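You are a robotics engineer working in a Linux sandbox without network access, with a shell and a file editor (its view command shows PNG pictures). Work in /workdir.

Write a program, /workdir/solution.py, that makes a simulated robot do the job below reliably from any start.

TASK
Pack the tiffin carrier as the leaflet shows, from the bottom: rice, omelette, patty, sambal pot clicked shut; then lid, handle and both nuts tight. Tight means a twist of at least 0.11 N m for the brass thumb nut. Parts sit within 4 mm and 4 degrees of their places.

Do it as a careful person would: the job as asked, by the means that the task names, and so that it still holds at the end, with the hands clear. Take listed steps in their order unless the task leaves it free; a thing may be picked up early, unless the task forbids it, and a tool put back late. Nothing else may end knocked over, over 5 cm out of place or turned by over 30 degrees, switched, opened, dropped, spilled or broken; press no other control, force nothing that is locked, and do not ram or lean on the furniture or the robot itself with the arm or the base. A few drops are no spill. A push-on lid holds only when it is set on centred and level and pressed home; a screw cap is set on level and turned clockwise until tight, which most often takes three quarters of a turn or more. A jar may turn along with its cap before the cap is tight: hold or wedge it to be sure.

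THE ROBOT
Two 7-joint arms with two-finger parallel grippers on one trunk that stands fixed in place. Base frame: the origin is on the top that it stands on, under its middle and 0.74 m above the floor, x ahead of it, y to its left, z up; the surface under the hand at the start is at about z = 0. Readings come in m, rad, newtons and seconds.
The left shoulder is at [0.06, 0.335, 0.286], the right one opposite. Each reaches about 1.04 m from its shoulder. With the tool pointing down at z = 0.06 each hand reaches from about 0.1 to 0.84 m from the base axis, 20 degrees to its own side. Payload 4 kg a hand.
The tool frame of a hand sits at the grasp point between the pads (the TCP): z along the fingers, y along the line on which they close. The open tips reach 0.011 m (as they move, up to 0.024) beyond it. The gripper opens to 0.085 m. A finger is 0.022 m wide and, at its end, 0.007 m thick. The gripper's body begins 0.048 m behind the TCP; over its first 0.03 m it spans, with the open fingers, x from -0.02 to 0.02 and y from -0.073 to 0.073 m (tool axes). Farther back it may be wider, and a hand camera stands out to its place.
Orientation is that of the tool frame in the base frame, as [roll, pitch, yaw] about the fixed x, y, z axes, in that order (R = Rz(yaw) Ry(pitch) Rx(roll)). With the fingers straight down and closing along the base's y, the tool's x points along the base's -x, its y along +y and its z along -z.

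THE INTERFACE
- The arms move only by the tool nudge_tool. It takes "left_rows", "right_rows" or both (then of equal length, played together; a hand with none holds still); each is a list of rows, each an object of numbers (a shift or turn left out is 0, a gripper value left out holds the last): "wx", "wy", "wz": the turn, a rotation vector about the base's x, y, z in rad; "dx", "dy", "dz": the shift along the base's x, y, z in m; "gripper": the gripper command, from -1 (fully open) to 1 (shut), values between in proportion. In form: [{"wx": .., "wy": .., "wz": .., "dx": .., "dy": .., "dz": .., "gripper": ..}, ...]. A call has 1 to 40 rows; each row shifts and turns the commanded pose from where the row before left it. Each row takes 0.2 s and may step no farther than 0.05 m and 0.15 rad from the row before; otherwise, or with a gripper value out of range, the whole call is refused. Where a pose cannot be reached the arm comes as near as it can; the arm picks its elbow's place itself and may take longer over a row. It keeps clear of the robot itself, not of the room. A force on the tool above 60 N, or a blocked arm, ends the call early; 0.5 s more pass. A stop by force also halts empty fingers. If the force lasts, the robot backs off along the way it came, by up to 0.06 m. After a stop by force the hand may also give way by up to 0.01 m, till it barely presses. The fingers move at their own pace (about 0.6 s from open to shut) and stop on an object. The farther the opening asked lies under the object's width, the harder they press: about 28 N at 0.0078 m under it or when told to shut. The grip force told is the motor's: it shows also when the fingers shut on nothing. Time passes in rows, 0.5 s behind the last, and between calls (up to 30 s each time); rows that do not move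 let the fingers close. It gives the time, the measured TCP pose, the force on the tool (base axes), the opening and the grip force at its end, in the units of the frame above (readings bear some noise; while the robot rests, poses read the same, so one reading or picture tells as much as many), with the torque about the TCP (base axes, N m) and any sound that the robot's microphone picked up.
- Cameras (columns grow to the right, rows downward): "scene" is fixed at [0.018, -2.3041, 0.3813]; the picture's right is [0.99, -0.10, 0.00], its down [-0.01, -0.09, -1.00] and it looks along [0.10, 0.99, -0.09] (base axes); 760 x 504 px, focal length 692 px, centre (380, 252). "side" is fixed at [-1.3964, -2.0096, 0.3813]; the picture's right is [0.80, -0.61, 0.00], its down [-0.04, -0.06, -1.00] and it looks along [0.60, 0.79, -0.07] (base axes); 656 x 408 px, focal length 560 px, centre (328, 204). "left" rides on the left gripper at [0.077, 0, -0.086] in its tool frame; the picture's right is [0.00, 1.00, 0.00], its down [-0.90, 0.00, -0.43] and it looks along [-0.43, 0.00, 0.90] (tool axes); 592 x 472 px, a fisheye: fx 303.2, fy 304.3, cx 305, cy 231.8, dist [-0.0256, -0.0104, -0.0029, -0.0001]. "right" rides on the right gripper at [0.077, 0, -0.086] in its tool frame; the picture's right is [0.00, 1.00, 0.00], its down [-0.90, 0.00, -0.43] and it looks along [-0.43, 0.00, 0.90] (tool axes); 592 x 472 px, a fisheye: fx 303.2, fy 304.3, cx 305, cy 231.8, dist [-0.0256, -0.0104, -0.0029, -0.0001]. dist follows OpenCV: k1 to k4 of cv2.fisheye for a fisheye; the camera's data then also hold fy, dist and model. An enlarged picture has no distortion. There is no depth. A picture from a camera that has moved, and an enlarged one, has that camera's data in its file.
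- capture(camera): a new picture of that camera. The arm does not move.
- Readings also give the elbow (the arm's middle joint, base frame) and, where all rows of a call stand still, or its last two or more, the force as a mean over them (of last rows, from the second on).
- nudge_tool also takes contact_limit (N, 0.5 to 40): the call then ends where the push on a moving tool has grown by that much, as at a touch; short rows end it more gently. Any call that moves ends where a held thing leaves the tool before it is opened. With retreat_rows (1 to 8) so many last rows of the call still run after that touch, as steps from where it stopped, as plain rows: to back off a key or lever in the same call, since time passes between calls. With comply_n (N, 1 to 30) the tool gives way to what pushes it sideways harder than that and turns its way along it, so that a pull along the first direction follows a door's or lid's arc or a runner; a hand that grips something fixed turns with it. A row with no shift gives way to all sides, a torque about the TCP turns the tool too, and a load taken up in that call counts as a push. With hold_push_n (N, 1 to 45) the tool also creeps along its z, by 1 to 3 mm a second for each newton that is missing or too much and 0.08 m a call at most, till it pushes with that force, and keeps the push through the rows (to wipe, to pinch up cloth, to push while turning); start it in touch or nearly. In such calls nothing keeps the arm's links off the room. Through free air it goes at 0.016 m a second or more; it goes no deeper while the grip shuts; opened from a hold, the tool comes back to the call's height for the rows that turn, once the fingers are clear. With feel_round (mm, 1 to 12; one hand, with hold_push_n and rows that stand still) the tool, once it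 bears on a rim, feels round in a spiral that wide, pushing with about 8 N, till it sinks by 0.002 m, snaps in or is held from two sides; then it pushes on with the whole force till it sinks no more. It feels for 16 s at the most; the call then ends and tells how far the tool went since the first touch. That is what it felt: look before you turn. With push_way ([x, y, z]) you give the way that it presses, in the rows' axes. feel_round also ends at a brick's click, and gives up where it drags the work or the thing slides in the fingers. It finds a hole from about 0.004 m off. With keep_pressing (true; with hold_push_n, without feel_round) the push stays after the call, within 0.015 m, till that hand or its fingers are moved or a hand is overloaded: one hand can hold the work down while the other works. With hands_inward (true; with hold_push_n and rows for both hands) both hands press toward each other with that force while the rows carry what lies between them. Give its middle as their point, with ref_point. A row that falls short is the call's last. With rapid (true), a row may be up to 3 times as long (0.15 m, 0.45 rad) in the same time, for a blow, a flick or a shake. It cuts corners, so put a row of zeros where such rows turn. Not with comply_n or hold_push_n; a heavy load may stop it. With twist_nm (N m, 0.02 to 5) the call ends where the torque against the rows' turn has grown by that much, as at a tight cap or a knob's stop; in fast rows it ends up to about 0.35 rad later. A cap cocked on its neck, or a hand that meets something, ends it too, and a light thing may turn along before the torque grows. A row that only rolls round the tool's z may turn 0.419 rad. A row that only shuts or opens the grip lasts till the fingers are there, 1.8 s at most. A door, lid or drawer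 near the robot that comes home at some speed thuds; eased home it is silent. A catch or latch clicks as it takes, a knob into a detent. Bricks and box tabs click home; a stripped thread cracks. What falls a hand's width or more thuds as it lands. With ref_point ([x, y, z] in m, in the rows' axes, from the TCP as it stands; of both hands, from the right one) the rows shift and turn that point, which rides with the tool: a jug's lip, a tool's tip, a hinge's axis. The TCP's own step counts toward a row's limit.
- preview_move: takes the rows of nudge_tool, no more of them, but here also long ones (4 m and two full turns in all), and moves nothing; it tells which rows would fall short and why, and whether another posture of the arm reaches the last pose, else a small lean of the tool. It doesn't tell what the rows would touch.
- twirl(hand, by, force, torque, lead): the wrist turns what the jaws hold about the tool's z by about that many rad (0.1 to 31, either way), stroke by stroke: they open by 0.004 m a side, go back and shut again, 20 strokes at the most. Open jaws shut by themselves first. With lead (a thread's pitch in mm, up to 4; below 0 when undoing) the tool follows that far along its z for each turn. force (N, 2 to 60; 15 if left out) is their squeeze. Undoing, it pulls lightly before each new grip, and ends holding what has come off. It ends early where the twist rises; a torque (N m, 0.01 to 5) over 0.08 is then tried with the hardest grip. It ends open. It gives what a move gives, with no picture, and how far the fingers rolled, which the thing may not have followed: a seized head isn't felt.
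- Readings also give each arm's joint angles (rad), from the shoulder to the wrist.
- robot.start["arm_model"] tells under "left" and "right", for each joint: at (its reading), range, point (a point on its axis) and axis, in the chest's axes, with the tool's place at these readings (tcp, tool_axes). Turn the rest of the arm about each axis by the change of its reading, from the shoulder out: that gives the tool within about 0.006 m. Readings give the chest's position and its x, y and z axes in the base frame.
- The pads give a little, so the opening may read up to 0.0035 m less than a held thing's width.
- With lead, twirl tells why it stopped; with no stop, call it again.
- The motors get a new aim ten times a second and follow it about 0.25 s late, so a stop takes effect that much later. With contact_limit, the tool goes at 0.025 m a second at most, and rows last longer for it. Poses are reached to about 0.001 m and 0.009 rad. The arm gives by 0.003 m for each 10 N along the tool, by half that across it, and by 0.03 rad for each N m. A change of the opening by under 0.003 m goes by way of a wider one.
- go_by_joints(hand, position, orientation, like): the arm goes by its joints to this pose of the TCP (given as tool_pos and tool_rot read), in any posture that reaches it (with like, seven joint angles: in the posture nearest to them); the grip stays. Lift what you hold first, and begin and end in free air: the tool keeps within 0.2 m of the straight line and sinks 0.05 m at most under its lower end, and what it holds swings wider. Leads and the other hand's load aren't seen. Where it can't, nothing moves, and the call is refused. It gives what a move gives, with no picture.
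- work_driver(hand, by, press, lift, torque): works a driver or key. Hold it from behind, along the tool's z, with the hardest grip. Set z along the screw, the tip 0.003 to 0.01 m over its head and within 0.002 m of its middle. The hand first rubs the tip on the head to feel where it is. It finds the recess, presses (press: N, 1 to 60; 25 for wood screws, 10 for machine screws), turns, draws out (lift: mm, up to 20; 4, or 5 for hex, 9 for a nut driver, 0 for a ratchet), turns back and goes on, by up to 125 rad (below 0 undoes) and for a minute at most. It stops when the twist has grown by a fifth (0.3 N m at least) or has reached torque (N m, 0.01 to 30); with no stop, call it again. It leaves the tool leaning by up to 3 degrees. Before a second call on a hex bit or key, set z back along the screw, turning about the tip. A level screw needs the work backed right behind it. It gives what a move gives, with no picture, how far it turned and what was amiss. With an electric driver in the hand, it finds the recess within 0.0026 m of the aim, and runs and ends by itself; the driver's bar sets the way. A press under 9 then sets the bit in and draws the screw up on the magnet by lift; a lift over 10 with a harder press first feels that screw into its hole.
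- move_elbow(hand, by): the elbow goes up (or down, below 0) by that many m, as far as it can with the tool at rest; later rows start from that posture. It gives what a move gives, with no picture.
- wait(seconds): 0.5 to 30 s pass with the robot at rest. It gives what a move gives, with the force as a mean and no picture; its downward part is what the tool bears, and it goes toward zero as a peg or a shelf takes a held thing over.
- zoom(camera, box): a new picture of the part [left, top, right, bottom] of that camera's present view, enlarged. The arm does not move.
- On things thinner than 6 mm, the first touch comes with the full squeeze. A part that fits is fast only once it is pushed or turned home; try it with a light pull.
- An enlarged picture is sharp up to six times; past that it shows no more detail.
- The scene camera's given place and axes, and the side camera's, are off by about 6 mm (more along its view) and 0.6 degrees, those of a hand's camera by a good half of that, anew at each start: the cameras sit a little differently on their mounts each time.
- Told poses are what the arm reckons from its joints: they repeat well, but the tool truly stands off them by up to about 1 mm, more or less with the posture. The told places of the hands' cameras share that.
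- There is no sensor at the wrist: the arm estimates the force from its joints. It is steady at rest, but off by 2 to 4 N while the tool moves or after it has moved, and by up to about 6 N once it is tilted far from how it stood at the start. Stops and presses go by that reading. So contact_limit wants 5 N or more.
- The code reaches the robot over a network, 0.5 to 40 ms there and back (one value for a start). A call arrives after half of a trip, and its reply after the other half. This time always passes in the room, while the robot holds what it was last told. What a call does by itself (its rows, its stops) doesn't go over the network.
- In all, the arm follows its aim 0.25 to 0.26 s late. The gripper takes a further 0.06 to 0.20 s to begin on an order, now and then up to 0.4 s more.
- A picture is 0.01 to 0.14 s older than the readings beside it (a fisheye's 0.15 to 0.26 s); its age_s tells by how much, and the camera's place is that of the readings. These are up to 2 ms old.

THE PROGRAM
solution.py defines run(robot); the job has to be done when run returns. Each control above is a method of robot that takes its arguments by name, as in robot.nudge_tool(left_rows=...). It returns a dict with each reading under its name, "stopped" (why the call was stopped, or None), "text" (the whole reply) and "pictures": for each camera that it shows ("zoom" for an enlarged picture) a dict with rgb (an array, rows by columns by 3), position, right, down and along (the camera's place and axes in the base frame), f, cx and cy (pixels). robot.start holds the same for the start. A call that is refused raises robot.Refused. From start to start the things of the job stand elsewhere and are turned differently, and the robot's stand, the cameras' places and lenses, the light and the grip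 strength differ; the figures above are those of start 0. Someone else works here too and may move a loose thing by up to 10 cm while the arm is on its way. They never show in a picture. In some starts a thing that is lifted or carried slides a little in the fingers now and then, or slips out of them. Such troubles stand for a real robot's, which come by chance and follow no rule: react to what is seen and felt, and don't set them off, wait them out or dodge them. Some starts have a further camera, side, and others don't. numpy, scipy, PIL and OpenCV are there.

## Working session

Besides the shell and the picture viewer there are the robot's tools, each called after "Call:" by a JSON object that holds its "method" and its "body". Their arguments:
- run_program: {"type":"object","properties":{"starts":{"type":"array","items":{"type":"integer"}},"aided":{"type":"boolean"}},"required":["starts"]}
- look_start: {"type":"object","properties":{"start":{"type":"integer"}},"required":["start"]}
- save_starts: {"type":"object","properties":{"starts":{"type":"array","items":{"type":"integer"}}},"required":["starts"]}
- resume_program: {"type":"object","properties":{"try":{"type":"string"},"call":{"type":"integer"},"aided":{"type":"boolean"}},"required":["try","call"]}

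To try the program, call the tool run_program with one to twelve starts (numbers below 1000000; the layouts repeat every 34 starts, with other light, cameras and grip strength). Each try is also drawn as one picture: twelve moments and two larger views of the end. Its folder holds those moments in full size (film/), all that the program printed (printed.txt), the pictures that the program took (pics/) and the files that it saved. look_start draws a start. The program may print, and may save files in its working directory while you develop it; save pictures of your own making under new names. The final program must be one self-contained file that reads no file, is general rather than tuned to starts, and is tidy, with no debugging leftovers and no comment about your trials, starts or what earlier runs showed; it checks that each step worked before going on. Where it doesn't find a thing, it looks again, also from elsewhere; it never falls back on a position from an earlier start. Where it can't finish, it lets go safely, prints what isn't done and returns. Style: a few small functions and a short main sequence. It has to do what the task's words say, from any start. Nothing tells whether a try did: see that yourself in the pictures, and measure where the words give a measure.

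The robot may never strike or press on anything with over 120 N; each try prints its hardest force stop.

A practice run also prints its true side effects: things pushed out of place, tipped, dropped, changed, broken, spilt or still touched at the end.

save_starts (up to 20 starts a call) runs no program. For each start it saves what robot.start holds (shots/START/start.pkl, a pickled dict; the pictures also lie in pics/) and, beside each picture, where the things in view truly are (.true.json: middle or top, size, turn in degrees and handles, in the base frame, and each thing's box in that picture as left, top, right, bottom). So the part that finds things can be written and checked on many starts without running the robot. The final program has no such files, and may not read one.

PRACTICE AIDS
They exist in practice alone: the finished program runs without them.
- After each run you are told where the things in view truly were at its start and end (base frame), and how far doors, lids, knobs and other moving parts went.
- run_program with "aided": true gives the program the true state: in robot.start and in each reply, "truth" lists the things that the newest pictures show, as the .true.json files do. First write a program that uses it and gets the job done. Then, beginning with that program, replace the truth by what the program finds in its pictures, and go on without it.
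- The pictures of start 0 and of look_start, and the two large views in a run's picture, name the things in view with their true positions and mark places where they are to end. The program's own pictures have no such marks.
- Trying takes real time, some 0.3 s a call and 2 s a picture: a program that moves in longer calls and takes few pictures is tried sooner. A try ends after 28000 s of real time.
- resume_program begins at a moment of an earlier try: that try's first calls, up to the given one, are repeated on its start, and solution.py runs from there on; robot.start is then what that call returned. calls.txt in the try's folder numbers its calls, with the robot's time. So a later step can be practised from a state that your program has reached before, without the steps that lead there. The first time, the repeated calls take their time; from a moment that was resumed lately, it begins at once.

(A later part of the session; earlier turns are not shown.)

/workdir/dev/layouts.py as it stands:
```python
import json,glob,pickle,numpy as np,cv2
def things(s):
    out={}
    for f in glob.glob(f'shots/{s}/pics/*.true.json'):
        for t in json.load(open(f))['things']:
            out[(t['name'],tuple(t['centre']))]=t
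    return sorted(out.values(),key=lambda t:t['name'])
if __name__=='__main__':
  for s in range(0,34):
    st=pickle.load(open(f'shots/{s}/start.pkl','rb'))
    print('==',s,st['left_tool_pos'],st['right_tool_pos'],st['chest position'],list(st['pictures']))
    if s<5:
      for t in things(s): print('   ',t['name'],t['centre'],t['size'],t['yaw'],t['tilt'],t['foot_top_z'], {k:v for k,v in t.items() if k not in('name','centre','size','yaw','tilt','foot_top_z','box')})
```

```bash
cd /workdir; cat src/40_arm.py src/50_parts.py
```

```text
# ---------------------------------------------------------------- one arm

UPPER_ARM, FOREARM, WRIST, LONGEST = 0.4208, 0.3143, 0.31, 0.71
GRAIN = np.repeat([MM, np.radians(0.5)], 3)


def camera_pose(picture):
    axes = np.stack([picture["right"], picture["down"], picture["along"]], axis=1)
    return pose(picture["position"], Rotation.from_matrix(axes).as_matrix())


class Arm:
    def __init__(self, robot, hand):
        self.robot, self.hand, self.readings, self.sounds = robot, hand, robot.start, ""
        self.side = 1 if hand == "left" else -1
        model = robot.start["arm_model"][hand]
        self.shoulder = np.add(robot.start["chest position"], model["point"][1])
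        self.limits = np.array(model["range"]) + (0.08, -0.08)
        self.lens = robot.start["pictures"][hand]
        self.mount = inverse(self.tool) @ camera_pose(self.lens)

    def reading(self, name):
        return self.readings[f"{self.hand}_{name}"]

    @property
    def tool(self):
        return pose(self.reading("tool_pos"), Rotation.from_euler("xyz", self.reading("tool_rot")).as_matrix())

    @property
    def width(self):
        return self.reading("width")

    def act(self, control, may_stop=False, **arguments):
        """Runs a control that gives readings; returns why it was stopped, where that may happen."""
        try:
            self.readings = getattr(self.robot, control)(**arguments)
        except self.robot.Refused as refusal:
            raise Trouble(f"{control} was refused: {refusal}") from refusal
        self.sounds += str(self.readings.get("heard", ""))
        if self.readings["stopped"] and not may_stop:
            raise Trouble(self.readings["stopped"])
        return self.readings["stopped"]

    def wrist(self, tool):
        """The way from the shoulder to the wrist."""
        return apply(tool, (0, 0, -WRIST)) - self.shoulder

    def posture(self, goal):
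        """Joint angles for a tool pose with the elbow straight up, or None if there are none."""
        wrist = self.wrist(goal)
        span, bearing = np.linalg.norm(wrist), np.arctan2(wrist[1], wrist[0])
        if not 0.26 < span < LONGEST:
            return None
        bend = np.arccos((span ** 2 - UPPER_ARM ** 2 - FOREARM ** 2) / (2 * UPPER_ARM * FOREARM))
        lift = np.arccos(wrist[2] / span) - np.arcsin(FOREARM * np.sin(bend) / span)
        rest = (inverse(turn(z=bearing) @ turn(y=lift + bend)) @ goal @ turn(z=np.pi))[:3, :3]
        swivel, pitch, roll = Rotation.from_matrix(rest).as_euler("ZYZ")
        joints = np.array([-self.side * bearing, lift, 0, bend, self.side * swivel, pitch, self.side * roll])
        return joints if np.all((joints > self.limits[:, 0]) & (joints < self.limits[:, 1])) else None

    def swing(self, goal):
        """Goes by the joints, with the arm drawn in half way through a wide swing; for free air only."""
        joints = self.posture(goal)
        if joints is None:
            raise Trouble(f"the {self.hand} arm does not reach there")
        bearings = [np.arctan2(*self.wrist(tool)[1::-1]) for tool in (self.tool, goal)]
        if np.ptp(bearings) > 0.7:
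            roll = self.side * (joints[6] + self.reading("joint angles")[6]) / 2
            middle = pose((*self.shoulder[:2], goal[2, 3])) @ turn(z=np.mean(bearings)) @ shift(0.42)
            self.swing(middle @ turn(z=np.pi - roll) @ FINGERS_DOWN)
        self.act("go_by_joints", hand=self.hand, position=goal[:3, 3].tolist(), like=joints.tolist(),
                 orientation=Rotation.from_matrix(goal[:3, :3]).as_euler("xyz").tolist())

    def nudge(self, step, count=1, width=None, rest=0, **options):
        row = dict(zip(("dx", "dy", "dz", "wx", "wy", "wz"), (np.asarray(step) / count).tolist()))
        if width is not None:
            row["gripper"] = float(np.clip(1 - 2 * width / OPEN, -1, 1))
        return self.act("nudge_tool", **{f"{self.hand}_rows": [row] * count + [{"dx": 0.0}] * rest}, **options)

    def move(self, goal, pace=0.03, **options):
        """Goes in a straight line, by pace metres a row."""
        step = difference(goal, self.tool)
        rows = max(np.linalg.norm(step[:3]) / pace, np.linalg.norm(step[3:]) / 0.1)
        return self.nudge(step, int(min(np.ceil(rows), 38)), **options) if np.any(abs(step) > GRAIN) else None

    def feel(self, goal, pace=0.005):
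        """Goes slowly toward a pose until something is in the way."""
        self.move(goal, pace, contact_limit=9, may_stop=True)

    def settle(self, goal):
        """Takes out what is left of the distance to a pose, in the arm's smallest steps."""
        for _ in range(3):
            left = difference(goal, self.tool) / GRAIN
            steps = np.fix(left + 0.4 * np.sign(left))
            if not steps.any():
                return
            self.nudge(steps * GRAIN, 1 + int(np.abs(steps).max() // 10), rest=1)

    def set_grip(self, width):
        self.nudge(np.zeros(6), width=width, rest=2, may_stop=True)

    def view(self, picture):
        return View(picture, self.tool @ self.mount, self.tool, hand_boxes(self.width)[:10])

    def look(self, point=None, radius=None):
        """A view of the hand's camera: all of it, or enlarged round a ball of this radius."""
        camera = self.tool @ self.mount
        half = np.inf if point is None else self.lens["f"] * radius / np.linalg.norm(point - camera[:3, 3])
        if half > 150:
            return self.view(self.robot.capture(camera=self.hand)["pictures"][self.hand])
        half, size = max(half, 30), np.array(self.lens["rgb"].shape[1::-1])
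        middle = np.clip(to_pixels(self.lens, camera, point), half + 1, size - half - 1)
        box = np.r_[middle - half, middle + half].astype(int).tolist()
        return self.view(self.robot.zoom(camera=self.hand, box=box)["pictures"]["zoom"])

    def calibrate(self):
        """Finds the camera's true place on the hand from the open finger pads."""
        views = [replace(self.look(apply(self.tool, (0, side * 0.046, -0.006)), 0.03), screens=()) for side in (1, -1)]
        shifts = lattice((11, 11, 16), (1, 1, 2)) @ views[0].camera[:3, :3].T
        place, score = search(views, pad_outline, [self.tool], shifts, (6, 6, 6, 1.5, 1.5, 1.5),
                              (1.2, 1, 0.8, 0.6, 0.5, 0.4, 0.3, 0.3), tries=8)
        if score < 0.5:
            raise Trouble(f"the {self.hand} camera does not show its fingers")
        self.mount = inverse(place) @ self.tool @ self.mount


# ---------------------------------------------------------------- the parts (mm; origin: middle of the foot)

ROD_X, ROD_TOP = 66.0, 222.0


def tin_outline(eye):
    rows = [tube(circle(53.6, 44.9, 60, bulge=1.22))]
    for x in (ROD_X, -ROD_X):
        top, hole_top, hole_foot = circle(9, 37.9, 24, x), circle(4.55, 37.9, 24, x), circle(4.55, 33.8, 24, x)
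        ear = np.vstack([top[~facing(eye, top, -10) & (abs(top[:, 0]) > 61)],
                         hole_top[facing(eye, hole_top, -20)], hole_foot[~facing(eye, hole_foot, 20)]])
        rows.append(not_behind(eye, ear, 55, 0, 46))
    return np.vstack(rows)


def lid_outline(eye):
    outer, inner, foot = circle(26.9, 23, 36), circle(24.2, 23, 36), circle(26.9, 11.7, 36)
    return np.vstack([not_behind(eye, tube(circle(54.5, 6.1, 60, bulge=1.1)), 27, 10, 23),
                      outer[~facing(eye, outer, 0)], inner[facing(eye, inner, 0)], foot[facing(eye, foot, 0)]])


def pot_outline(eye):
    return np.vstack([not_behind(eye, drum(eye, 24, 0, 17), 20.5, 17, 24), circle(20.5, 23.8, 36),
                      circle(17.4, 23.8, 36)])


def nut_outline(eye):
    rows = [drum(eye, 12.7, 4.5, 16), not_behind(eye, drum(eye, 7.5, 0, 4.5), 12.7, 4.5, 16)]
    return np.vstack(rows + [circle(3.7, 16, 16)] * int(eye[2] > 40))


def handle_outline(eye):
    rows = [tube(line((-20, 0, 46.7), (20, 0, 46.7), 6, bulge=2.5))]
    for side in (1, -1):
        rows += [line((-72, side * 12, 14), (72, side * 12, 14), 20), circle(4, 14, 20, side * ROD_X),
                 line((side * 80, -10, 14), (side * 80, 10, 14), 6)]
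    return np.vstack(rows)


def tip_outline(eye):
    """The threaded end of a rod, with the origin at its very top."""
    return np.vstack([circle(2, 0, 24), corner(eye, circle(2.95, -1.5, 24, bulge=0.01), 0, 45), flanks(eye, 3, -12, -2, 8)])


def frame_outline(eye):
    rods = [flanks(eye, 2.7, 30, ROD_TOP, 16, x) for x in (ROD_X, -ROD_X)]
    lugs = [line((side * 60, y, 6), (side * 75, y, 6), 5) for side in (1, -1) for y in (10.5, -10.5)]
    return np.vstack([circle(56, 9, 48), *rods, *lugs])


def hue(centre, width, strength):
    """A test of how much colours (lightness, red over green, green over blue) are of a hue."""
    def likeness(colours):
        angle = np.degrees(np.arctan2(colours[..., 2], colours[..., 1]))
        vivid = np.clip(2 * np.hypot(colours[..., 1], colours[..., 2]) / strength - 1, 0, 1)
        return vivid * np.exp(-0.5 * ((angle - centre) / width) ** 2)
    return likeness


def white(colours):
    return 0.7 * colours[..., 0] - 0.42 * np.hypot(colours[..., 1], colours[..., 2])


def grey(colours):
    return np.clip(1.2 - 1.5 * np.hypot(colours[..., 1], colours[..., 2]), 0, 1)


def rings(*sizes, x=0.0):
    """Surface points on circles of (radius, height)."""
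    return np.vstack([circle(radius, z, int(radius / 1.5) + 4, x)[:, :3] for radius, z in sizes]) * MM


def at_rods(*sizes):
    return np.vstack([rings(*sizes, x=x) for x in (ROD_X, -ROD_X)])


@dataclass(frozen=True, eq=False)
class Kind:
    name: str
    radius: float
    height: float
    outline: Callable
    likeness: Callable
    cloud: np.ndarray
    span: float = 0.0       # width between the pads
    tips: float = 0.0       # height of the fingertips over the foot
    length: float = 0.0     # half the straight stretch of a long part
    is_round: bool = True
    is_soft: bool = False


def food(name, radius, height, likeness, span):
    return Kind(name, radius, height, lambda eye: drum(eye, radius, 0, height, 3), likeness,
                rings((radius, 0), (radius, height)), span, 6, is_soft=True)


GREEN, YELLOW = hue(147, 35, 0.8), hue(82, 12, 1.9)
FRAME = Kind("frame", 56, ROD_TOP, frame_outline, grey,
             np.vstack([rings((56, 0), (56, 9)), at_rods(*[(3, z) for z in range(2, 223, 20)])]), is_round=False)
TIN = Kind("tin", 55, 46, tin_outline, GREEN,
           np.vstack([rings((50, 0), (55, 23), (55, 46), (51.5, 46)), at_rods((9, 38))]), 3.6, 20, is_round=False)
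LID = Kind("lid", 55.5, 23, lid_outline, GREEN, rings((54, 0), (55.5, 7), (27, 23)), 53.8, 14)
HANDLE = Kind("handle", 12, 49, handle_outline, hue(38, 12, 1.2),
              np.vstack([lattice((80, 12, 0), 4) + UP * z for z in (0, 0.014)] + [lattice((30, 0, 0), 5) + UP * 0.049]),
              24, 3, length=68, is_round=False)
RICE = food("rice", 28.2, 21.5, white, 56.5)
OMELETTE = food("omelette", 27.9, 16.7, YELLOW, 55.7)
PATTY = food("patty", 25.85, 20.7, hue(54, 10, 1.6), 51.7)
POT = Kind("sambal pot", 24, 24, pot_outline, hue(18, 14, 1.7), rings((24, 0), (24, 17), (20.5, 24)), 48, 5)
POT_LID = Kind("pot lid", 24, 11, lambda eye: drum(eye, 24, 0, 11, 0.8), white, rings((24, 0), (24, 11)), 48, 2.5)
NUT = Kind("nut", 12.7, 16, nut_outline, YELLOW, rings((7.5, 0), (12.7, 4.5), (12.7, 16)), 25.3, 4)


@dataclass(eq=False)
class Part:
    kind: Kind
    place: np.ndarray

    @property
    def middle(self):
        return apply(self.place, UP * self.kind.height * MM / 2)

    @property
    def cloud(self):
        return apply(self.place, self.kind.cloud)
```

```bash
cd /workdir; cat src/60_scene.py src/70_plan.py
```

```text
# ---------------------------------------------------------------- the worktop seen from above

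CELL, CHART_LEVEL = 0.0025, 0.02
GRID = np.stack(np.meshgrid(np.arange(-0.1, 0.8, CELL), np.arange(-1.0, 1.0, CELL), 0.0, indexing="ij"), -1)[:, :, 0]
BOARD_TOP, BOARD_HALF, WORKTOP_HALF = 0.008, np.array([0.16, 0.45]), np.array([0.385, 0.635])
POSTS = [rings(*[(52, z) for z in range(0, 361, 30)]) + (x, y, 0) for x, y in ((0.06, 0.335), (0.06, -0.335), (0, 0))]
LEAFLET = np.linspace((-0.0965, 0, 0), (0.056, 0, 0.265), 25)[:, None] + lattice((0, 210, 0), 15)


def from_above(view, height):
    """The view redrawn on a level plane: log colours, and where they are seen."""
    points = GRID + UP * height
    return view.colours(points), view.shows(points)


def board_outline(eye):
    x, y = BOARD_HALF / MM
    return np.vstack([edge for side in (1, -1) for edge in (
        line((side * x, -y, 8), (side * x, y, 8), 60), line((-x, side * y, 8), (x, side * y, 8), 30))])


def leaflet_outline(eye):
    sides = [line((-96.5, y, 2), (55, y, 264), 20) for y in (-210, 210)]
    return np.vstack([line((-96.5, -210, 2), (-96.5, 210, 2), 40), *sides])


def find_board(views):
    """The beige board is warmer in colour than the worktop round it."""
    def band(margin):
        offsets = np.abs(np.mgrid[-70:71, -186:187].transpose(1, 2, 0)) * CELL
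        return np.all(offsets < BOARD_HALF + margin, axis=-1).astype(np.float32)

    response = 0
    for view in views:
        colours, seen = from_above(view, BOARD_TOP)
        warmth = colours[..., 0] - colours[..., 2]
        warmth = np.clip(warmth, *np.percentile(warmth[seen], (20, 70)))
        warmth = np.where(seen, (warmth - warmth[seen].mean()) / warmth[seen].std(), 0).astype(np.float32)
        response += cv2.filter2D(warmth, -1, 2 * band(0) - band(0.014) - band(-0.014), borderType=cv2.BORDER_CONSTANT)
    middle = pose(GRID.reshape(-1, 3)[response.argmax()])
    return best(fit(views, board_outline, middle @ turn(z=angle), (15, 15, 0, 0, 0, 3), (12, 8, 5, 4, 3))
                for angle in (-0.04, 0, 0.04))[0]


def find_leaflet(views, board):
    guesses = [board @ shift(0.29) @ turn(z=angle) for angle in (-0.04, 0, 0.04)]
    return search(views, leaflet_outline, guesses, lattice((20, 120, 0), 5), (10, 10, 0, 0, 0, 3), (6, 5, 4, 3))[0]


def chart(views, board, screens):
    """The views joined into one map of lightness and two tints, scaled by the worktop's and the board's colours."""
    local = np.abs(apply(inverse(board), GRID)[..., :2])
    on_board, on_worktop = np.all(local < BOARD_HALF, axis=-1), np.all(local < WORKTOP_HALF - 0.01, axis=-1)
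    total = weights = 0
    for view in views:
        colours, seen = from_above(view, CHART_LEVEL)
        seen = (seen & on_worktop).astype(np.uint8)
        for points in screens:
            stretch = (view.eye[2] - CHART_LEVEL) / np.maximum(view.eye[2] - points[:, 2:], 0.03)
            cells = (view.eye + (points - view.eye) * stretch - GRID[0, 0])[:, 1::-1] / CELL
            cv2.fillConvexPoly(seen, cv2.convexHull(cells.astype(np.int32)), 0)
        if min(seen[on_board].sum(), seen[~on_board].sum()) < 300:
            continue
        colours -= np.median(colours[(seen > 0) & ~on_board], axis=0)
        beige = np.median(colours[(seen > 0) & on_board], axis=0)
        steepness = view.eye[2] / np.linalg.norm(GRID - view.eye, axis=-1)
        weight = np.minimum(cv2.distanceTransform(seen, cv2.DIST_L2, 3) / 10, 1) ** 2 * steepness ** 20
        total += weight[..., None] * (colours - beige[1]) / max(beige[0] - beige[2], 0.1)
        weights += weight
    if np.isscalar(weights):
        return np.full(GRID.shape, np.nan)
    return total / np.where(weights > 0, weights, np.nan)[..., None] @ np.array([[0, 1, 0], [1, -1, 1], [0, 0, -1]])


def blobs(colours, kind):
    """For each cell of a chart, how much it is like the middle of such a part, and the part's heading."""
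    likeness = np.nan_to_num(kind.likeness(colours)).astype(np.float32)
    x, y = np.mgrid[-40:41, -40:41] * CELL / MM
    headings, sectors = (np.arange(12) * np.pi / 12, 2) if kind.length else ([0.0], 6)
    responses = []
    for angle in headings:
        along, across = x * np.cos(angle) + y * np.sin(angle), y * np.cos(angle) - x * np.sin(angle)
        outside = np.hypot(along - np.clip(along, -kind.length, kind.length), across) - kind.radius
        sector = np.arctan2(across, along) % (2 * np.pi) // (2 * np.pi / sectors)
        steps = []
        for index in range(sectors):
            inner, outer = ((sector == index) & (abs(outside - middle) < 5) for middle in (-7, 8))
            steps.append(cv2.filter2D(likeness, -1, inner / inner.sum() - outer / outer.sum()))
        responses.append(np.mean(steps, axis=0) / 2 + np.min(steps, axis=0) / 2)
    return np.max(responses, axis=0), np.take(headings, np.argmax(responses, axis=0))


class Scene:
    """What is known of the worktop and of the things on it."""

    def __init__(self, board):
        self.board, self.leaflet = board, None
        self.frame, self.loose, self.stack = None, [], []

    def ground(self, points, margin=0.0):
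        local = np.abs(apply(inverse(self.board), points)[..., :2])
        return BOARD_TOP * np.all(local < BOARD_HALF + margin, axis=-1)

    def fixtures(self):
        return [apply(self.leaflet, LEAFLET.reshape(-1, 3)), *POSTS]

    def carrier(self):
        return np.vstack([self.frame.cloud] + [apply(self.frame.place, part.cloud) for part in self.stack])

    def lying(self, kind, middle, yaw, tilt=0.0, toward=UP):
        """The pose of a part that rests on the ground, tilted toward a level direction."""
        axis = tilt * np.cross(UP, toward)
        place = pose(middle) @ turn(*axis) @ turn(z=yaw) @ shift(z=-kind.height * MM / 2)
        points = apply(place, kind.cloud)
        return shift(z=np.max(self.ground(points, -MM) - points[:, 2])) @ place

    def resting(self, kind, middle, yaw, doubt=0.0):
        """The ways in which a part may rest here: flat, or tipped over the board's edge."""
        local = apply(inverse(self.board), middle)[:2]
        beyond = np.abs(local) - BOARD_HALF
        outward = np.sign(local) * (np.maximum(beyond, 0) if beyond.max() > 0 else beyond == beyond.max())
        outward = self.board[:3, :2] @ unit(outward)
        overhang = np.linalg.norm(np.maximum(beyond, 0)) + min(beyond.max(), 0)
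        foot = kind.cloud[kind.cloud[:, 2] == 0]
        extent = np.max(foot @ turn(z=yaw)[:3, :3].T @ outward)
        places = []
        for over in sorted({overhang - doubt, overhang, overhang + doubt}, key=lambda value: abs(value - overhang)):
            tilt = np.arctan2(BOARD_TOP, over + extent) if 0 < over < extent else 0.0
            places.append(self.lying(kind, middle + (over - overhang) * outward, yaw, tilt, outward))
        return places

    def recognise(self, kind, views, middle, yaw):
        """Fits a part's outline to wide views near a spot."""
        yaws = [yaw] if kind.is_round else yaw + (np.arange(-2, 3) if kind.length else np.arange(36)) * np.pi / 36
        guesses = [self.resting(kind, middle, angle)[0] for angle in yaws]
        views = sorted(views, key=lambda view: np.linalg.norm(view.eye - middle))[:2]
        span = 8 + kind.radius / 5
        return search(views, kind.outline, guesses, lattice((span, span, 0), 2.5),
                      (6, 6, 1, 1, 1, 0 if kind.is_round else 4), (3, 2.5, 2.5), tries=3)

    def find(self, kinds, views):
        """The parts of these kinds (the bigger ones first) that the views show."""
        screens = self.fixtures() + ([self.carrier()] if self.stack else [])
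        colours = chart(views, self.board, screens)
        responses = {kind: blobs(colours, kind) for kind in set(kinds)}
        free, spots = np.ones(GRID.shape[:2], bool), []
        for kind in kinds + [kind for kind in kinds if kind.likeness is white]:
            response, headings = responses[kind]
            cell = np.unravel_index((response * free).argmax(), free.shape)
            if response[cell] > 0.2:
                spots.append(cell)
                local = apply(inverse(pose(GRID[cell]) @ turn(z=headings[cell])), GRID)
                along = np.maximum(abs(local[..., 0]) - kind.length * MM, 0)
                free &= np.hypot(along, local[..., 1]) > (kind.radius + 11) * MM
        fits = {(kind, cell): self.recognise(kind, views, GRID[cell], headings[cell])
                for kind, (response, headings) in responses.items() for cell in spots if response[cell] > 0.2}
        merits = np.array([[min(responses[kind][0][cell], 0.6) + fits[kind, cell][1] if (kind, cell) in fits else 0
                            for cell in spots] for kind in kinds])
        return [Part(kinds[row], fits[kinds[row], spots[column]][0])
                for row, column in zip(*linear_sum_assignment(merits, maximize=True)) if merits[row, column] > 0.5]


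# ---------------------------------------------------------------- choosing grips and ways

TRAVEL_HEIGHT, SIGHT_GAP, APPROACH = 0.33, 0.025, 0.05
PICK_GAP, RELEASE_GAP = 0.016, 0.009
CORNERS = np.indices((2, 2, 2)).reshape(3, -1).T


def hold_on(kind, pitch=0.0, along=0.0, side=0, angle=0.0):
    """A tool pose in a part's frame, leaning about the line on which the fingers close."""
    tips = shift(along, side * 0.053, kind.tips * MM + 0.011 * abs(np.sin(pitch)))
    return turn(z=angle) @ tips @ turn(y=pitch) @ shift(z=tip_reach(kind.span * MM)) @ FINGERS_DOWN


def plain_holds(kind):
    """Holds that suit the carrier. A tin is pinched by its wall, a little away from the ear on the camera's side."""
    return [hold_on(kind, side=side, angle=-0.21 * side) for side in ((1, -1) if kind is TIN else (0,))]


def odd_holds(kind, place):
    """Holds for a part in an awkward place, each with the hold that stands in for it when setting the part down."""
    if kind is NUT and lean(place) > 1.0:
        deep = shift(z=tip_reach(kind.span * MM) - 0.004) @ FINGERS_DOWN
        return [(shift(z=0.01) @ turn(y=sign * pitch) @ deep, hold_on(kind, sign * np.pi / 4))
                for pitch in (0.8, 1.0, 1.2) for sign in (1, -1)]
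    pitches = (0, 0.2, -0.2, 0.4, -0.4, 0.6, -0.6, 0.78, -0.78)
    if kind is TIN:
        holds = [hold_on(kind, pitch, 0, side, angle)
                 for pitch in pitches[:5] for side in (1, -1) for angle in (0.7, 0, -0.7)]
    else:
        alongs = (0, 0.045, -0.045) if kind is HANDLE else (0,)
        holds = [hold_on(kind, pitch, along) for pitch in pitches for along in alongs]
    return list(zip(holds, holds))


def spins(kind):
    return [turn(z=angle) for angle in np.arange(0, 360, 10 if kind.is_round else 180) * np.pi / 180]


def aligned(kind, place, hold, tool):
    """The grip on a part that is turned most nearly as this tool pose."""
    angle = heading(inverse(place) @ tool @ inverse(hold))
    return place @ turn(z=angle if kind.is_round else np.pi * np.round(angle / np.pi)) @ hold


def load_box(kind, hold):
    points = apply(inverse(hold), kind.cloud)
    return np.array([[points.min(axis=0), points.max(axis=0)]])


def at_height(tool, height):
    return shift(z=height - tool[2, 3]) @ tool


class Planner:
    """Judges tool poses for one part among the things that stand round it."""

    def __init__(self, scene, part=None):
        self.scene, self.part = scene, part
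        others = [other.cloud for other in scene.loose if other is not part]
        self.points = np.vstack([*scene.fixtures(), scene.carrier(), *others])

    def room(self, tool, boxes):
        """The free space round boxes that ride with the tool."""
        points = apply(inverse(tool), self.points)
        points = points[np.all(np.abs(points[:, :2]) < 0.15, axis=1)][:, None]
        gaps = np.linalg.norm(np.maximum(np.maximum(boxes[:, 0] - points, points - boxes[:, 1]), 0), axis=2)
        corners = apply(tool, boxes[:, CORNERS, np.arange(3)].reshape(-1, 3))
        to_walls = WORKTOP_HALF - apply(inverse(self.scene.board), corners)[:, :2]
        to_ground = corners[:, 2] - self.scene.ground(corners, 2 * MM)
        return min(gaps.min(initial=1), to_walls.min() - 0.005, 6 * to_ground.min())

    def aloft(self, arm, tool):
        """A pose over this one from which the arm can swing: within reach and away from the walls."""
        lifted = at_height(tool, max(TRAVEL_HEIGHT, tool[2, 3]))
        for spot in (lifted, upright(lifted @ FINGERS_DOWN) @ FINGERS_DOWN):
            wrist = arm.wrist(spot)
            spare = np.sqrt((LONGEST - 0.015) ** 2 - wrist[2] ** 2) / np.linalg.norm(wrist[:2]) - 1
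            spot = shift(*wrist[:2] * min(spare, 0)) @ spot
            excess = np.maximum(apply(inverse(self.scene.board), spot[:3, 3])[:2] + 0.15 - WORKTOP_HALF, 0)
            spot = pose(-self.scene.board[:3, :2] @ excess) @ spot
            if arm.posture(spot) is not None:
                break
        return spot

    def way_up(self, arm, tool):
        """From a working pose straight up as far as the arm goes, then to where it can swing."""
        steps = (at_height(tool, height) for height in np.arange(TRAVEL_HEIGHT, tool[2, 3], -0.015))
        return next((step for step in steps if arm.posture(step) is not None), tool), self.aloft(arm, tool)

    def merit(self, arm, tool, hold, opening, lowest):
        """Free space on the way to a pose, less a little for a twisted wrist; minus infinity if it won't do."""
        joints = arm.posture(tool)
        if joints is None or lean(tool) > 0.95 or tool[2, 2] > 0:
            return -np.inf
        kind, hand = self.part.kind, hand_boxes(self.part.kind.span * MM + opening)
        room = self.room(tool, hand)
        raised, aloft = self.way_up(arm, tool @ shift(z=-APPROACH))
        if room < 0.002 or raised[2, 3] < lowest or arm.posture(aloft) is None:
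            return -np.inf
        loaded = np.vstack([hand, load_box(kind, hold)])
        room = min(room, self.room(tool @ shift(z=-APPROACH), hand),
                   *(self.room(raised + share * (aloft - raised), loaded) for share in (0, 0.5)))
        return min(room, 0.015) - 0.002 * abs(joints[6]) - 0.01 * lean(tool) if room > 0.002 else -np.inf

    def options(self, arm, place, hold, opening, lowest=0.15):
        """The usable tool poses for a part at a place, the best first."""
        tools = [place @ spin @ hold for spin in spins(self.part.kind)]
        found = [(tool, self.merit(arm, tool, hold, opening, lowest)) for tool in tools]
        return sorted((option for option in found if option[1] > -np.inf), key=lambda option: -option[1])

    def seating(self, arm, seat, hold, rod_tips):
        """The best tool pose for the part's seat, the poses from which to sight the rods first, and its merit."""
        height = rod_tips[0][2] + SIGHT_GAP + hold[2, 3]
        boxes = np.vstack([hand_boxes(self.part.kind.span * MM), load_box(self.part.kind, hold)])
        for tool, merit in self.options(arm, seat, hold, RELEASE_GAP, height)[:5]:
            sights = [self.vantage(arm, at_height(tool, height), boxes, tip + lattice((14, 14, 0), 14))
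                      for tip in rod_tips]
            if all(sight is not None for sight in sights):
                return tool, sights, merit
        return None

    def picks(self, arm, hold):
        return [(tool, merit - 0.05 * max(np.linalg.norm(arm.wrist(tool)) - 0.5, 0))
                for tool, merit in self.options(arm, self.part.place, hold, PICK_GAP)[:1]]

    def plan(self, arms, seat, rod_tips):
        """An arm, a hold and the tool's pose at the part; and a spot to set it down, if one hold won't do it all."""
        kind = self.part.kind
        placers = [(arm, hold, found[2]) for arm in arms for hold in plain_holds(kind)
                   if (found := self.seating(arm, seat, hold, rod_tips))]
        direct = [((arm, hold, tool, None), min(merit, seating + 0.008))
                  for arm, hold, seating in placers for tool, merit in self.picks(arm, hold)]
        if direct:
            return best(direct)[0]
        relayed = [((arm, hold, tool, stand_in), merit) for hold, stand_in in odd_holds(kind, self.part.place)
                   for arm in arms for tool, merit in self.picks(arm, hold)]
        for (arm, hold, tool, stand_in), _ in sorted(relayed, key=lambda option: -option[1]):
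            for placer, _, _ in sorted(placers, key=lambda option: option[0] is not arm):
                if (spot := self.free_spot(arm, stand_in, placer)) is not None:
                    return arm, hold, tool, spot
        raise Trouble(f"there is no way to take hold of the {kind.name}")

    def free_spot(self, arm, hold, next_arm):
        """A tool pose that sets the part down on a clear flat spot, handy for the next arm."""
        kind = self.part.kind
        size = np.linalg.norm(kind.cloud[:, :2], axis=1).max()
        spots = apply(self.scene.board, lattice((260, 520, 0), 20))
        spots = spots[self.scene.ground(spots, size + 0.02) == self.scene.ground(spots, -size)]
        clear = KDTree(self.points[:, :2]).query(spots[:, :2])[0] - size
        strain = sum(np.abs(np.linalg.norm(spots[:, :2] - each.shoulder[:2], axis=1) - 0.42) for each in (arm, next_arm))
        for index in np.argsort(0.15 * strain - np.minimum(clear, 0.07))[:12]:
            for yaw in np.arange(4) * np.pi / 4 if clear[index] > 0.02 else ():
                place = self.scene.lying(kind, spots[index], yaw)
                found = self.options(arm, place, hold, PICK_GAP)
                if found and any(self.options(next_arm, place, plain, PICK_GAP) for plain in plain_holds(kind)):
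                    return found[0][0]
        return None

    def vantage(self, arm, tool, boxes, targets):
        """The tool pose shifted so that its camera sees all these points, from as nearly overhead as can be."""
        overhead = np.mean(targets, axis=0) - (tool @ arm.mount)[:3, 3]
        for offset in sorted(lattice((140, 140, 0), 10), key=np.linalg.norm):
            spot = shift(*(overhead + offset)[:2]) @ tool
            sight = View(arm.lens, spot @ arm.mount, spot, np.delete(boxes, (10, 11), axis=0))
            if sight.shows(targets).all() and arm.posture(spot) is not None and self.room(spot, boxes) > 0.012:
                return spot
        return None
```

```bash
cd /workdir; cat dev/build.sh dev/harness.py dev/geo2.py; cat dev/t_plan.py
```

```text
#!/bin/bash
# build.sh experiment.py : src + harness + experiment
cd /workdir; cat src/*.py dev/harness.py "$@" > solution.py; python -m py_compile solution.py && wc -l solution.py

# ======== development harness
import pickle, sys, time, traceback
np.set_printoptions(precision=2,suppress=True,linewidth=200)
class Spy:
    def __init__(s,robot):
        s.r=robot; s.start=robot.start; s.Refused=robot.Refused; s.log=[]; s.truth={}; s.last=robot.start; s.n=0
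        s.keep('start',{},robot.start)
    def keep(s,name,k,r):
        e={a:b for a,b in r.items() if a!='pictures'}
        e['pictures']={c:dict(p,rgb=cv2.imencode('.png',p['rgb'][...,::-1])[1]) for c,p in (r.get('pictures') or {}).items()}
        e["wall"]=time.time(); s.log.append((name,k,e)); s.seen=r.get('truth') or getattr(s,'seen',None)
        if 'left_tool_pos' in r: s.last=r
    def __getattr__(s,name):
        f=getattr(s.r,name)
        def g(**k):
            try: r=f(**k)
            except s.Refused as e:
                s.log.append((name,k,{'refused':str(e)})); raise
            s.n+=1; s.keep(name,k,r); return r
        return g
    def save(s): pickle.dump(s.log,open('spy.pkl','wb'))
def D(x,y,z,yaw=0,pitch=0): return pose((x,y,z))@turn(z=yaw)@turn(y=pitch)@FINGERS_DOWN
def tpose(t):
    return pose(np.array(t['centre'])-[0,0,t['size'][2]/2])@turn(z=np.radians(t['yaw']))
def state(a,tag=''):
    r=a.readings; h=a.hand
    print(f"[{a.robot.n} {r['t']:.0f}s] {tag} {h} p",a.tool[:3,3]*1e3,'w %.1f g %.1f'%(a.width*1e3,a.reading('grip_force')),'F',a.reading('wrist_force'),'T',a.reading('torque'),r['stopped'] or '',
      [l for l in r['text'].split('\n') if not l.startswith(('left_','right_','chest','t:','left joints allow','right joints allow','truth'))][:4] or '',flush=True)
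def wrap(main):
    def run(robot):
        spy=Spy(robot); out=open('out.txt','w'); old=sys.stdout; sys.stdout=out; t0=time.time()
        try: main(spy)
        except Exception: traceback.print_exc(file=out); traceback.print_exc(file=old,limit=-2)
        print('real %.0f s, robot %.0f s, calls %d, cpu %.0f'%(time.time()-t0,spy.last['t'],spy.n,time.process_time()),file=old)
        sys.stdout=old; out.close(); spy.save()
    return run
def tget(robot,n,i=0): return [t for t in robot.start['truth'] if t['name']==n][i]
def tnear(robot,n,p):
    c=[t for t in robot.seen if t['name']==n]
    return min(c,key=lambda t:np.linalg.norm(np.array(t['centre'])-p)) if c else None
def tshow(robot,n,p):
    t=tnear(robot,n,p); print('   truth',t and {k:v for k,v in t.items() if k not in('box','size')})
def footpose(t):
    p=tpose(t); p[2,3]=t['foot_top_z'][0]; return p
def high(G,z=.3):
    H=G.copy(); H[2,3]=z; return H
def perr(p): return np.r_[p[:3,3]*1e3,np.degrees(Rotation.from_matrix(p[:3,:3]).as_rotvec())]
VIEWS=[]
def keepview(tag,a,v,t=None):
    VIEWS.append((tag,t,dict(v.picture,rgb=cv2.imencode('.png',v.picture['rgb'][...,::-1])[1]),v.camera,v.tool,v.width,a.hand,a.mount)); pickle.dump(VIEWS,open('views.pkl','wb')); return v
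import sys,glob,pickle,json; sys.path.insert(0,'dev')
exec(''.join(open(f).read() for f in sorted(glob.glob('src/*.py'))))
np.set_printoptions(precision=2,suppress=True,linewidth=200)
def tpose(t): return pose(np.array(t['centre'])-[0,0,t['size'][2]/2])@turn(z=np.radians(t['yaw']))
def loadviews(run):
    out=[]
    for tag,t,p,cam,tool,w,hand,mount in pickle.load(open(f'runs/{run}/views.pkl','rb')):
        p=dict(p,rgb=cv2.imdecode(p['rgb'],1)[...,::-1].copy()); v=View(p,cam,tool,hand_boxes(w)[:10] if np.isscalar(w) else w); v.tag,v.t,v.hand,v.mount=tag,t,hand,mount; out.append(v)
    return out
def draw(view,outline,place,im=None,col=(255,0,255),sc=1,r=1):
    if im is None: im=cv2.resize(view.picture['rgb'][...,::-1],None,fx=sc,fy=sc,interpolation=cv2.INTER_CUBIC)
    e=outline(apply(inverse(place),view.eye)/MM); P=apply(place,e[:,:3]*MM); al=e[:,3:6]@place[:3,:3].T
    P=P+e[:,6:]*MM*unit(np.cross(P-view.eye,al)); ok=view.shows(P)
    for (u,v),o in zip((to_pixels(view.picture,view.camera,P)*sc-.5).clip(-9999,9999),ok):
        if o: cv2.circle(im,(int(u*16),int(v*16)),int(16*r),col,-1,cv2.LINE_AA,4)
    return im
def mont(ims,cols,out='dev/a.png',sc=1):
    ims=[cv2.resize(i,None,fx=sc,fy=sc,interpolation=cv2.INTER_AREA) if sc!=1 else i for i in ims]
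    H=max(i.shape[0] for i in ims);W=max(i.shape[1] for i in ims); M=np.zeros((-(-len(ims)//cols)*H,cols*W,3),np.uint8)
    for k,im in enumerate(ims): M[k//cols*H:k//cols*H+im.shape[0],k%cols*W:k%cols*W+im.shape[1]]=im
    cv2.imwrite(out,M)
bgr=lambda v:v.picture['rgb'][...,::-1].copy()
from scipy.optimize import least_squares
def shape_fit(groups,make,p0,sig,reaches=(4,3,2,1.2,.8,.5,.4,.3),wob=.3):
    """groups: list of (views, pose); make(p)->outline.  joint fit of the shape, poses and a small per-view shift"""
    keys=list(p0); x=np.array([p0[k] for k in keys],float); x0=x.copy(); S=np.array([sig.get(k,2) for k in keys])
    poses=[g[1].copy() for g in groups]; eyes={}
    for gi,(vs,_) in enumerate(groups):
        for v in vs: eyes.setdefault((gi,tuple(v.eye.round(4))),len(eyes))
    W=np.zeros((len(eyes),3)); n=len(x)+4*len(groups)+3*len(eyes)
    for reach in reaches:
        J=[];R=[];Wt=[]
        for gi,(vs,_) in enumerate(groups):
            for v in vs:
                ei=eyes[gi,tuple(v.eye.round(4))]; pl=shift(*W[ei]*MM)@poses[gi]; eye=apply(inverse(pl),v.eye)/MM
                def pts(x):
                    e=make(dict(zip(keys,x)))(eye); P=apply(pl,e[:,:3]*MM); return P+e[:,6:]*MM*unit(np.cross(P-v.eye,e[:,3:6]@pl[:3,:3].T))
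                P=pts(x); ok=v.shows(P); f=edge_offsets(v,make(dict(zip(keys,x))),pl,reach*MM)
                if not len(f): continue
                j=np.zeros((len(f),n))
                for k in range(len(x)):
                    for d in(1e-4,-1e-4):
                        y=x.copy(); y[k]+=d; Q=pts(y)
                        if Q.shape==P.shape: j[:,k]=np.sum((Q-P)[ok]*f[:,3:6],1)/d/MM; break
                o=len(x)+4*gi; j[:,o:o+3]=f[:,3:6]; j[:,o+3]=np.cross(f[:,:3]-pl[:3,3],f[:,3:6])[:,2]/.06
                o=len(x)+4*len(groups)+3*ei; j[:,o:o+3]=f[:,3:6]
                J.append(j);R.append(f[:,6]/MM);Wt.append(f[:,7])
        J=np.vstack(J);R=np.concatenate(R);Wt=np.concatenate(Wt); st=np.zeros(n)
        pri=np.r_[S,np.tile([5,5,1e-3,5],len(groups)),np.full(3*len(eyes),wob)]; pv=np.r_[x0-x,np.zeros(4*len(groups)),-W.ravel()]
        for sp in np.array([1,.7,.5,.35,.25])*reach:
            w=Wt/(1+((R-J@st)/sp)**2)**2/reach**2
            st=np.linalg.solve(J.T*w@J+np.diag(pri**-2.),J.T*w@R+pv/pri**2)
        x+=st[:len(x)]
        for gi in range(len(groups)):
            d=st[len(x)+4*gi:][:4]; poses[gi]=shift(*d[:3]*MM)@poses[gi]@turn(z=d[3]/60)
        W+=st[len(x)+4*len(groups):].reshape(-1,3)
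    res=R-J@st; print({k:round(float(a),2) for k,a in zip(keys,x)},'inl',np.mean(abs(res)<.2).round(2),'wob',W.std(0))
    for g,p in zip(groups,poses): print('  pose err',difference(p,g[1])[:3]*1e3,np.degrees(difference(p,g[1])[5]).round(2))
    return dict(zip(keys,x)),poses,lambda gi,v:shift(*W[eyes[gi,tuple(v.eye.round(4))]]*MM)@poses[gi]
def footpose(t):
    p=tpose(t); p[2,3]=t['foot_top_z'][0]; return p
ALL=lambda:[loadviews('006_start8'),loadviews('006_start13')]
def groups_of(runs,tag): return [([v for v in V if v.tag==tag],footpose([v for v in V if v.tag==tag][0].t)) for V in runs if any(v.tag==tag for v in V)]
from layouts import things
def startviews(s):
    st=pickle.load(open(f'shots/{s}/start.pkl','rb')); out=[]
    for h in HANDS:
        p=st['pictures'][h]; out.append(View(p,camera_pose(p),pose(st[h+'_tool_pos'],Rotation.from_euler('xyz',st[h+'_tool_rot']).as_matrix()),hand_boxes(st[h+'_width'])[:10]))
    return out
def truth_of(s):
    T=[t for t in things(s) if 'tilt' in t]; b=[t for t in T if 'board' in t['name']]
    return T,(pose((*b[0]['centre'][:2],0))@turn(z=np.radians(b[0]['yaw']+90)) if b else None)
SURV=[0,2,9,11,15,17,18,21,26,30,33]
def loadspy(run):
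    L=pickle.load(open(f'runs/{run}/spy.pkl','rb'))
    for n,k,e in L:
        for p in e.get('pictures',{}).values(): p['rgb']=cv2.imdecode(p['rgb'],1)[...,::-1].copy()
    return L
class Replay:
    Refused=RuntimeError
    def __init__(s,L): s.L=L; s.start=L[0][2]; s.i=0
    def __getattr__(s,name):
        def g(**k):
            s.i+=1; assert s.L[s.i][0]==name,(s.i,name,s.L[s.i][0]); return s.L[s.i][2]
        return g
exec(open('dev/geo2.py').read())
import time,warnings; warnings.simplefilter('ignore')
NAMES={'enamel tin':TIN,'enamel lid':LID,'spring onion omelette':OMELETTE,'brass thumb nut':NUT,'potato patty':PATTY,'sambal pot':POT,'rice mound':RICE,'sambal pot lid':POT_LID,'tiffin frame':FRAME,'carrying handle':HANDLE}
SEATS=[(TIN,0,3),(RICE,0,6),(TIN,0,45),(OMELETTE,0,48),(TIN,0,87),(PATTY,0,90),(TIN,0,129),(POT,0,132),(POT_LID,0,149),(LID,0,171),(HANDLE,0,194),(NUT,66,208),(NUT,-66,208)]
class R: pass
OFF=[]
for s in map(int,sys.argv[1:]) if sys.argv[1:] else range(34):
    T,B=truth_of(s)
    if B is None: continue
    rb=R(); rb.start=pickle.load(open(f'shots/{s}/start.pkl','rb')); arms=[Arm(rb,h) for h in HANDS]; sc=Scene(B); t0=time.time()
    for t in T:
        if 'leaflet' in t['name']: sc.leaflet=pose((*t['centre'][:2],0))@turn(z=np.radians(t['yaw']+90))
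        elif t['name'] in NAMES:
            k=NAMES[t['name']]; P=sc.resting(k,np.array(t['centre']),np.radians(t['yaw']))[0]
            if abs(np.degrees(lean(P))-t['tilt'])>5:
                l=apply(inverse(B),t['centre'])[:2]; by=abs(l)-BOARD_HALF; o=B[:3,:2]@(np.sign(l)*(by==by.max())); P=sc.lying(k,np.array(t['centre']),np.radians(t['yaw']),np.radians(t['tilt']),o)
            if k is FRAME: sc.frame=Part(k,P)
            else: sc.loose.append(Part(k,P))
    out=[]
    for k,x,z in SEATS:
        c=[p for p in sc.loose if p.kind is k]; seat=sc.frame.place@shift(x*MM,0,z*MM); tips=apply(sc.frame.place,np.array([[66,0,222],[-66,0,222]] if not x else [[x,0,222]])*MM)
        if c:
          p=min(c,key=lambda p:(apply(inverse(B),p.middle)[1]<0,p.middle[0])); o=k.name[:3]+':'
          try:
            for i in range(3):
                pl=Planner(sc,p); arm,hold,tool,spot=pl.plan(arms,seat,tips); o+=arm.hand[0].upper()+'%.0f'%(pl.room(tool,hand_boxes(k.span*MM+PICK_GAP)).clip(0,.099)*1e3)
                if spot is None: break
                o+='(%.0f)>'%np.degrees(lean(tool)); p.place=sc.resting(k,apply(spot@inverse(hold),UP*.005),heading(spot@inverse(hold)))[0]
            tl,v,m=pl.seating(arm,seat,hold,tips); OFF.extend(np.linalg.norm(((w@arm.mount)[:3,3]-tp)[:2]) for w,tp in zip(v,tips)); o+='/%.0f'%(pl.room(tl,hand_boxes(k.span*MM+RELEASE_GAP))*1e3)
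          except Trouble as e: o+='FAIL'
          out.append(o); sc.loose.remove(p)
        sc.stack.append(Part(k,shift(x*MM,0,z*MM)))
    print(s,'%.0fs'%(time.time()-t0),*out,flush=True)
print(np.percentile(OFF,[50,80,90,95,99,100]))
```

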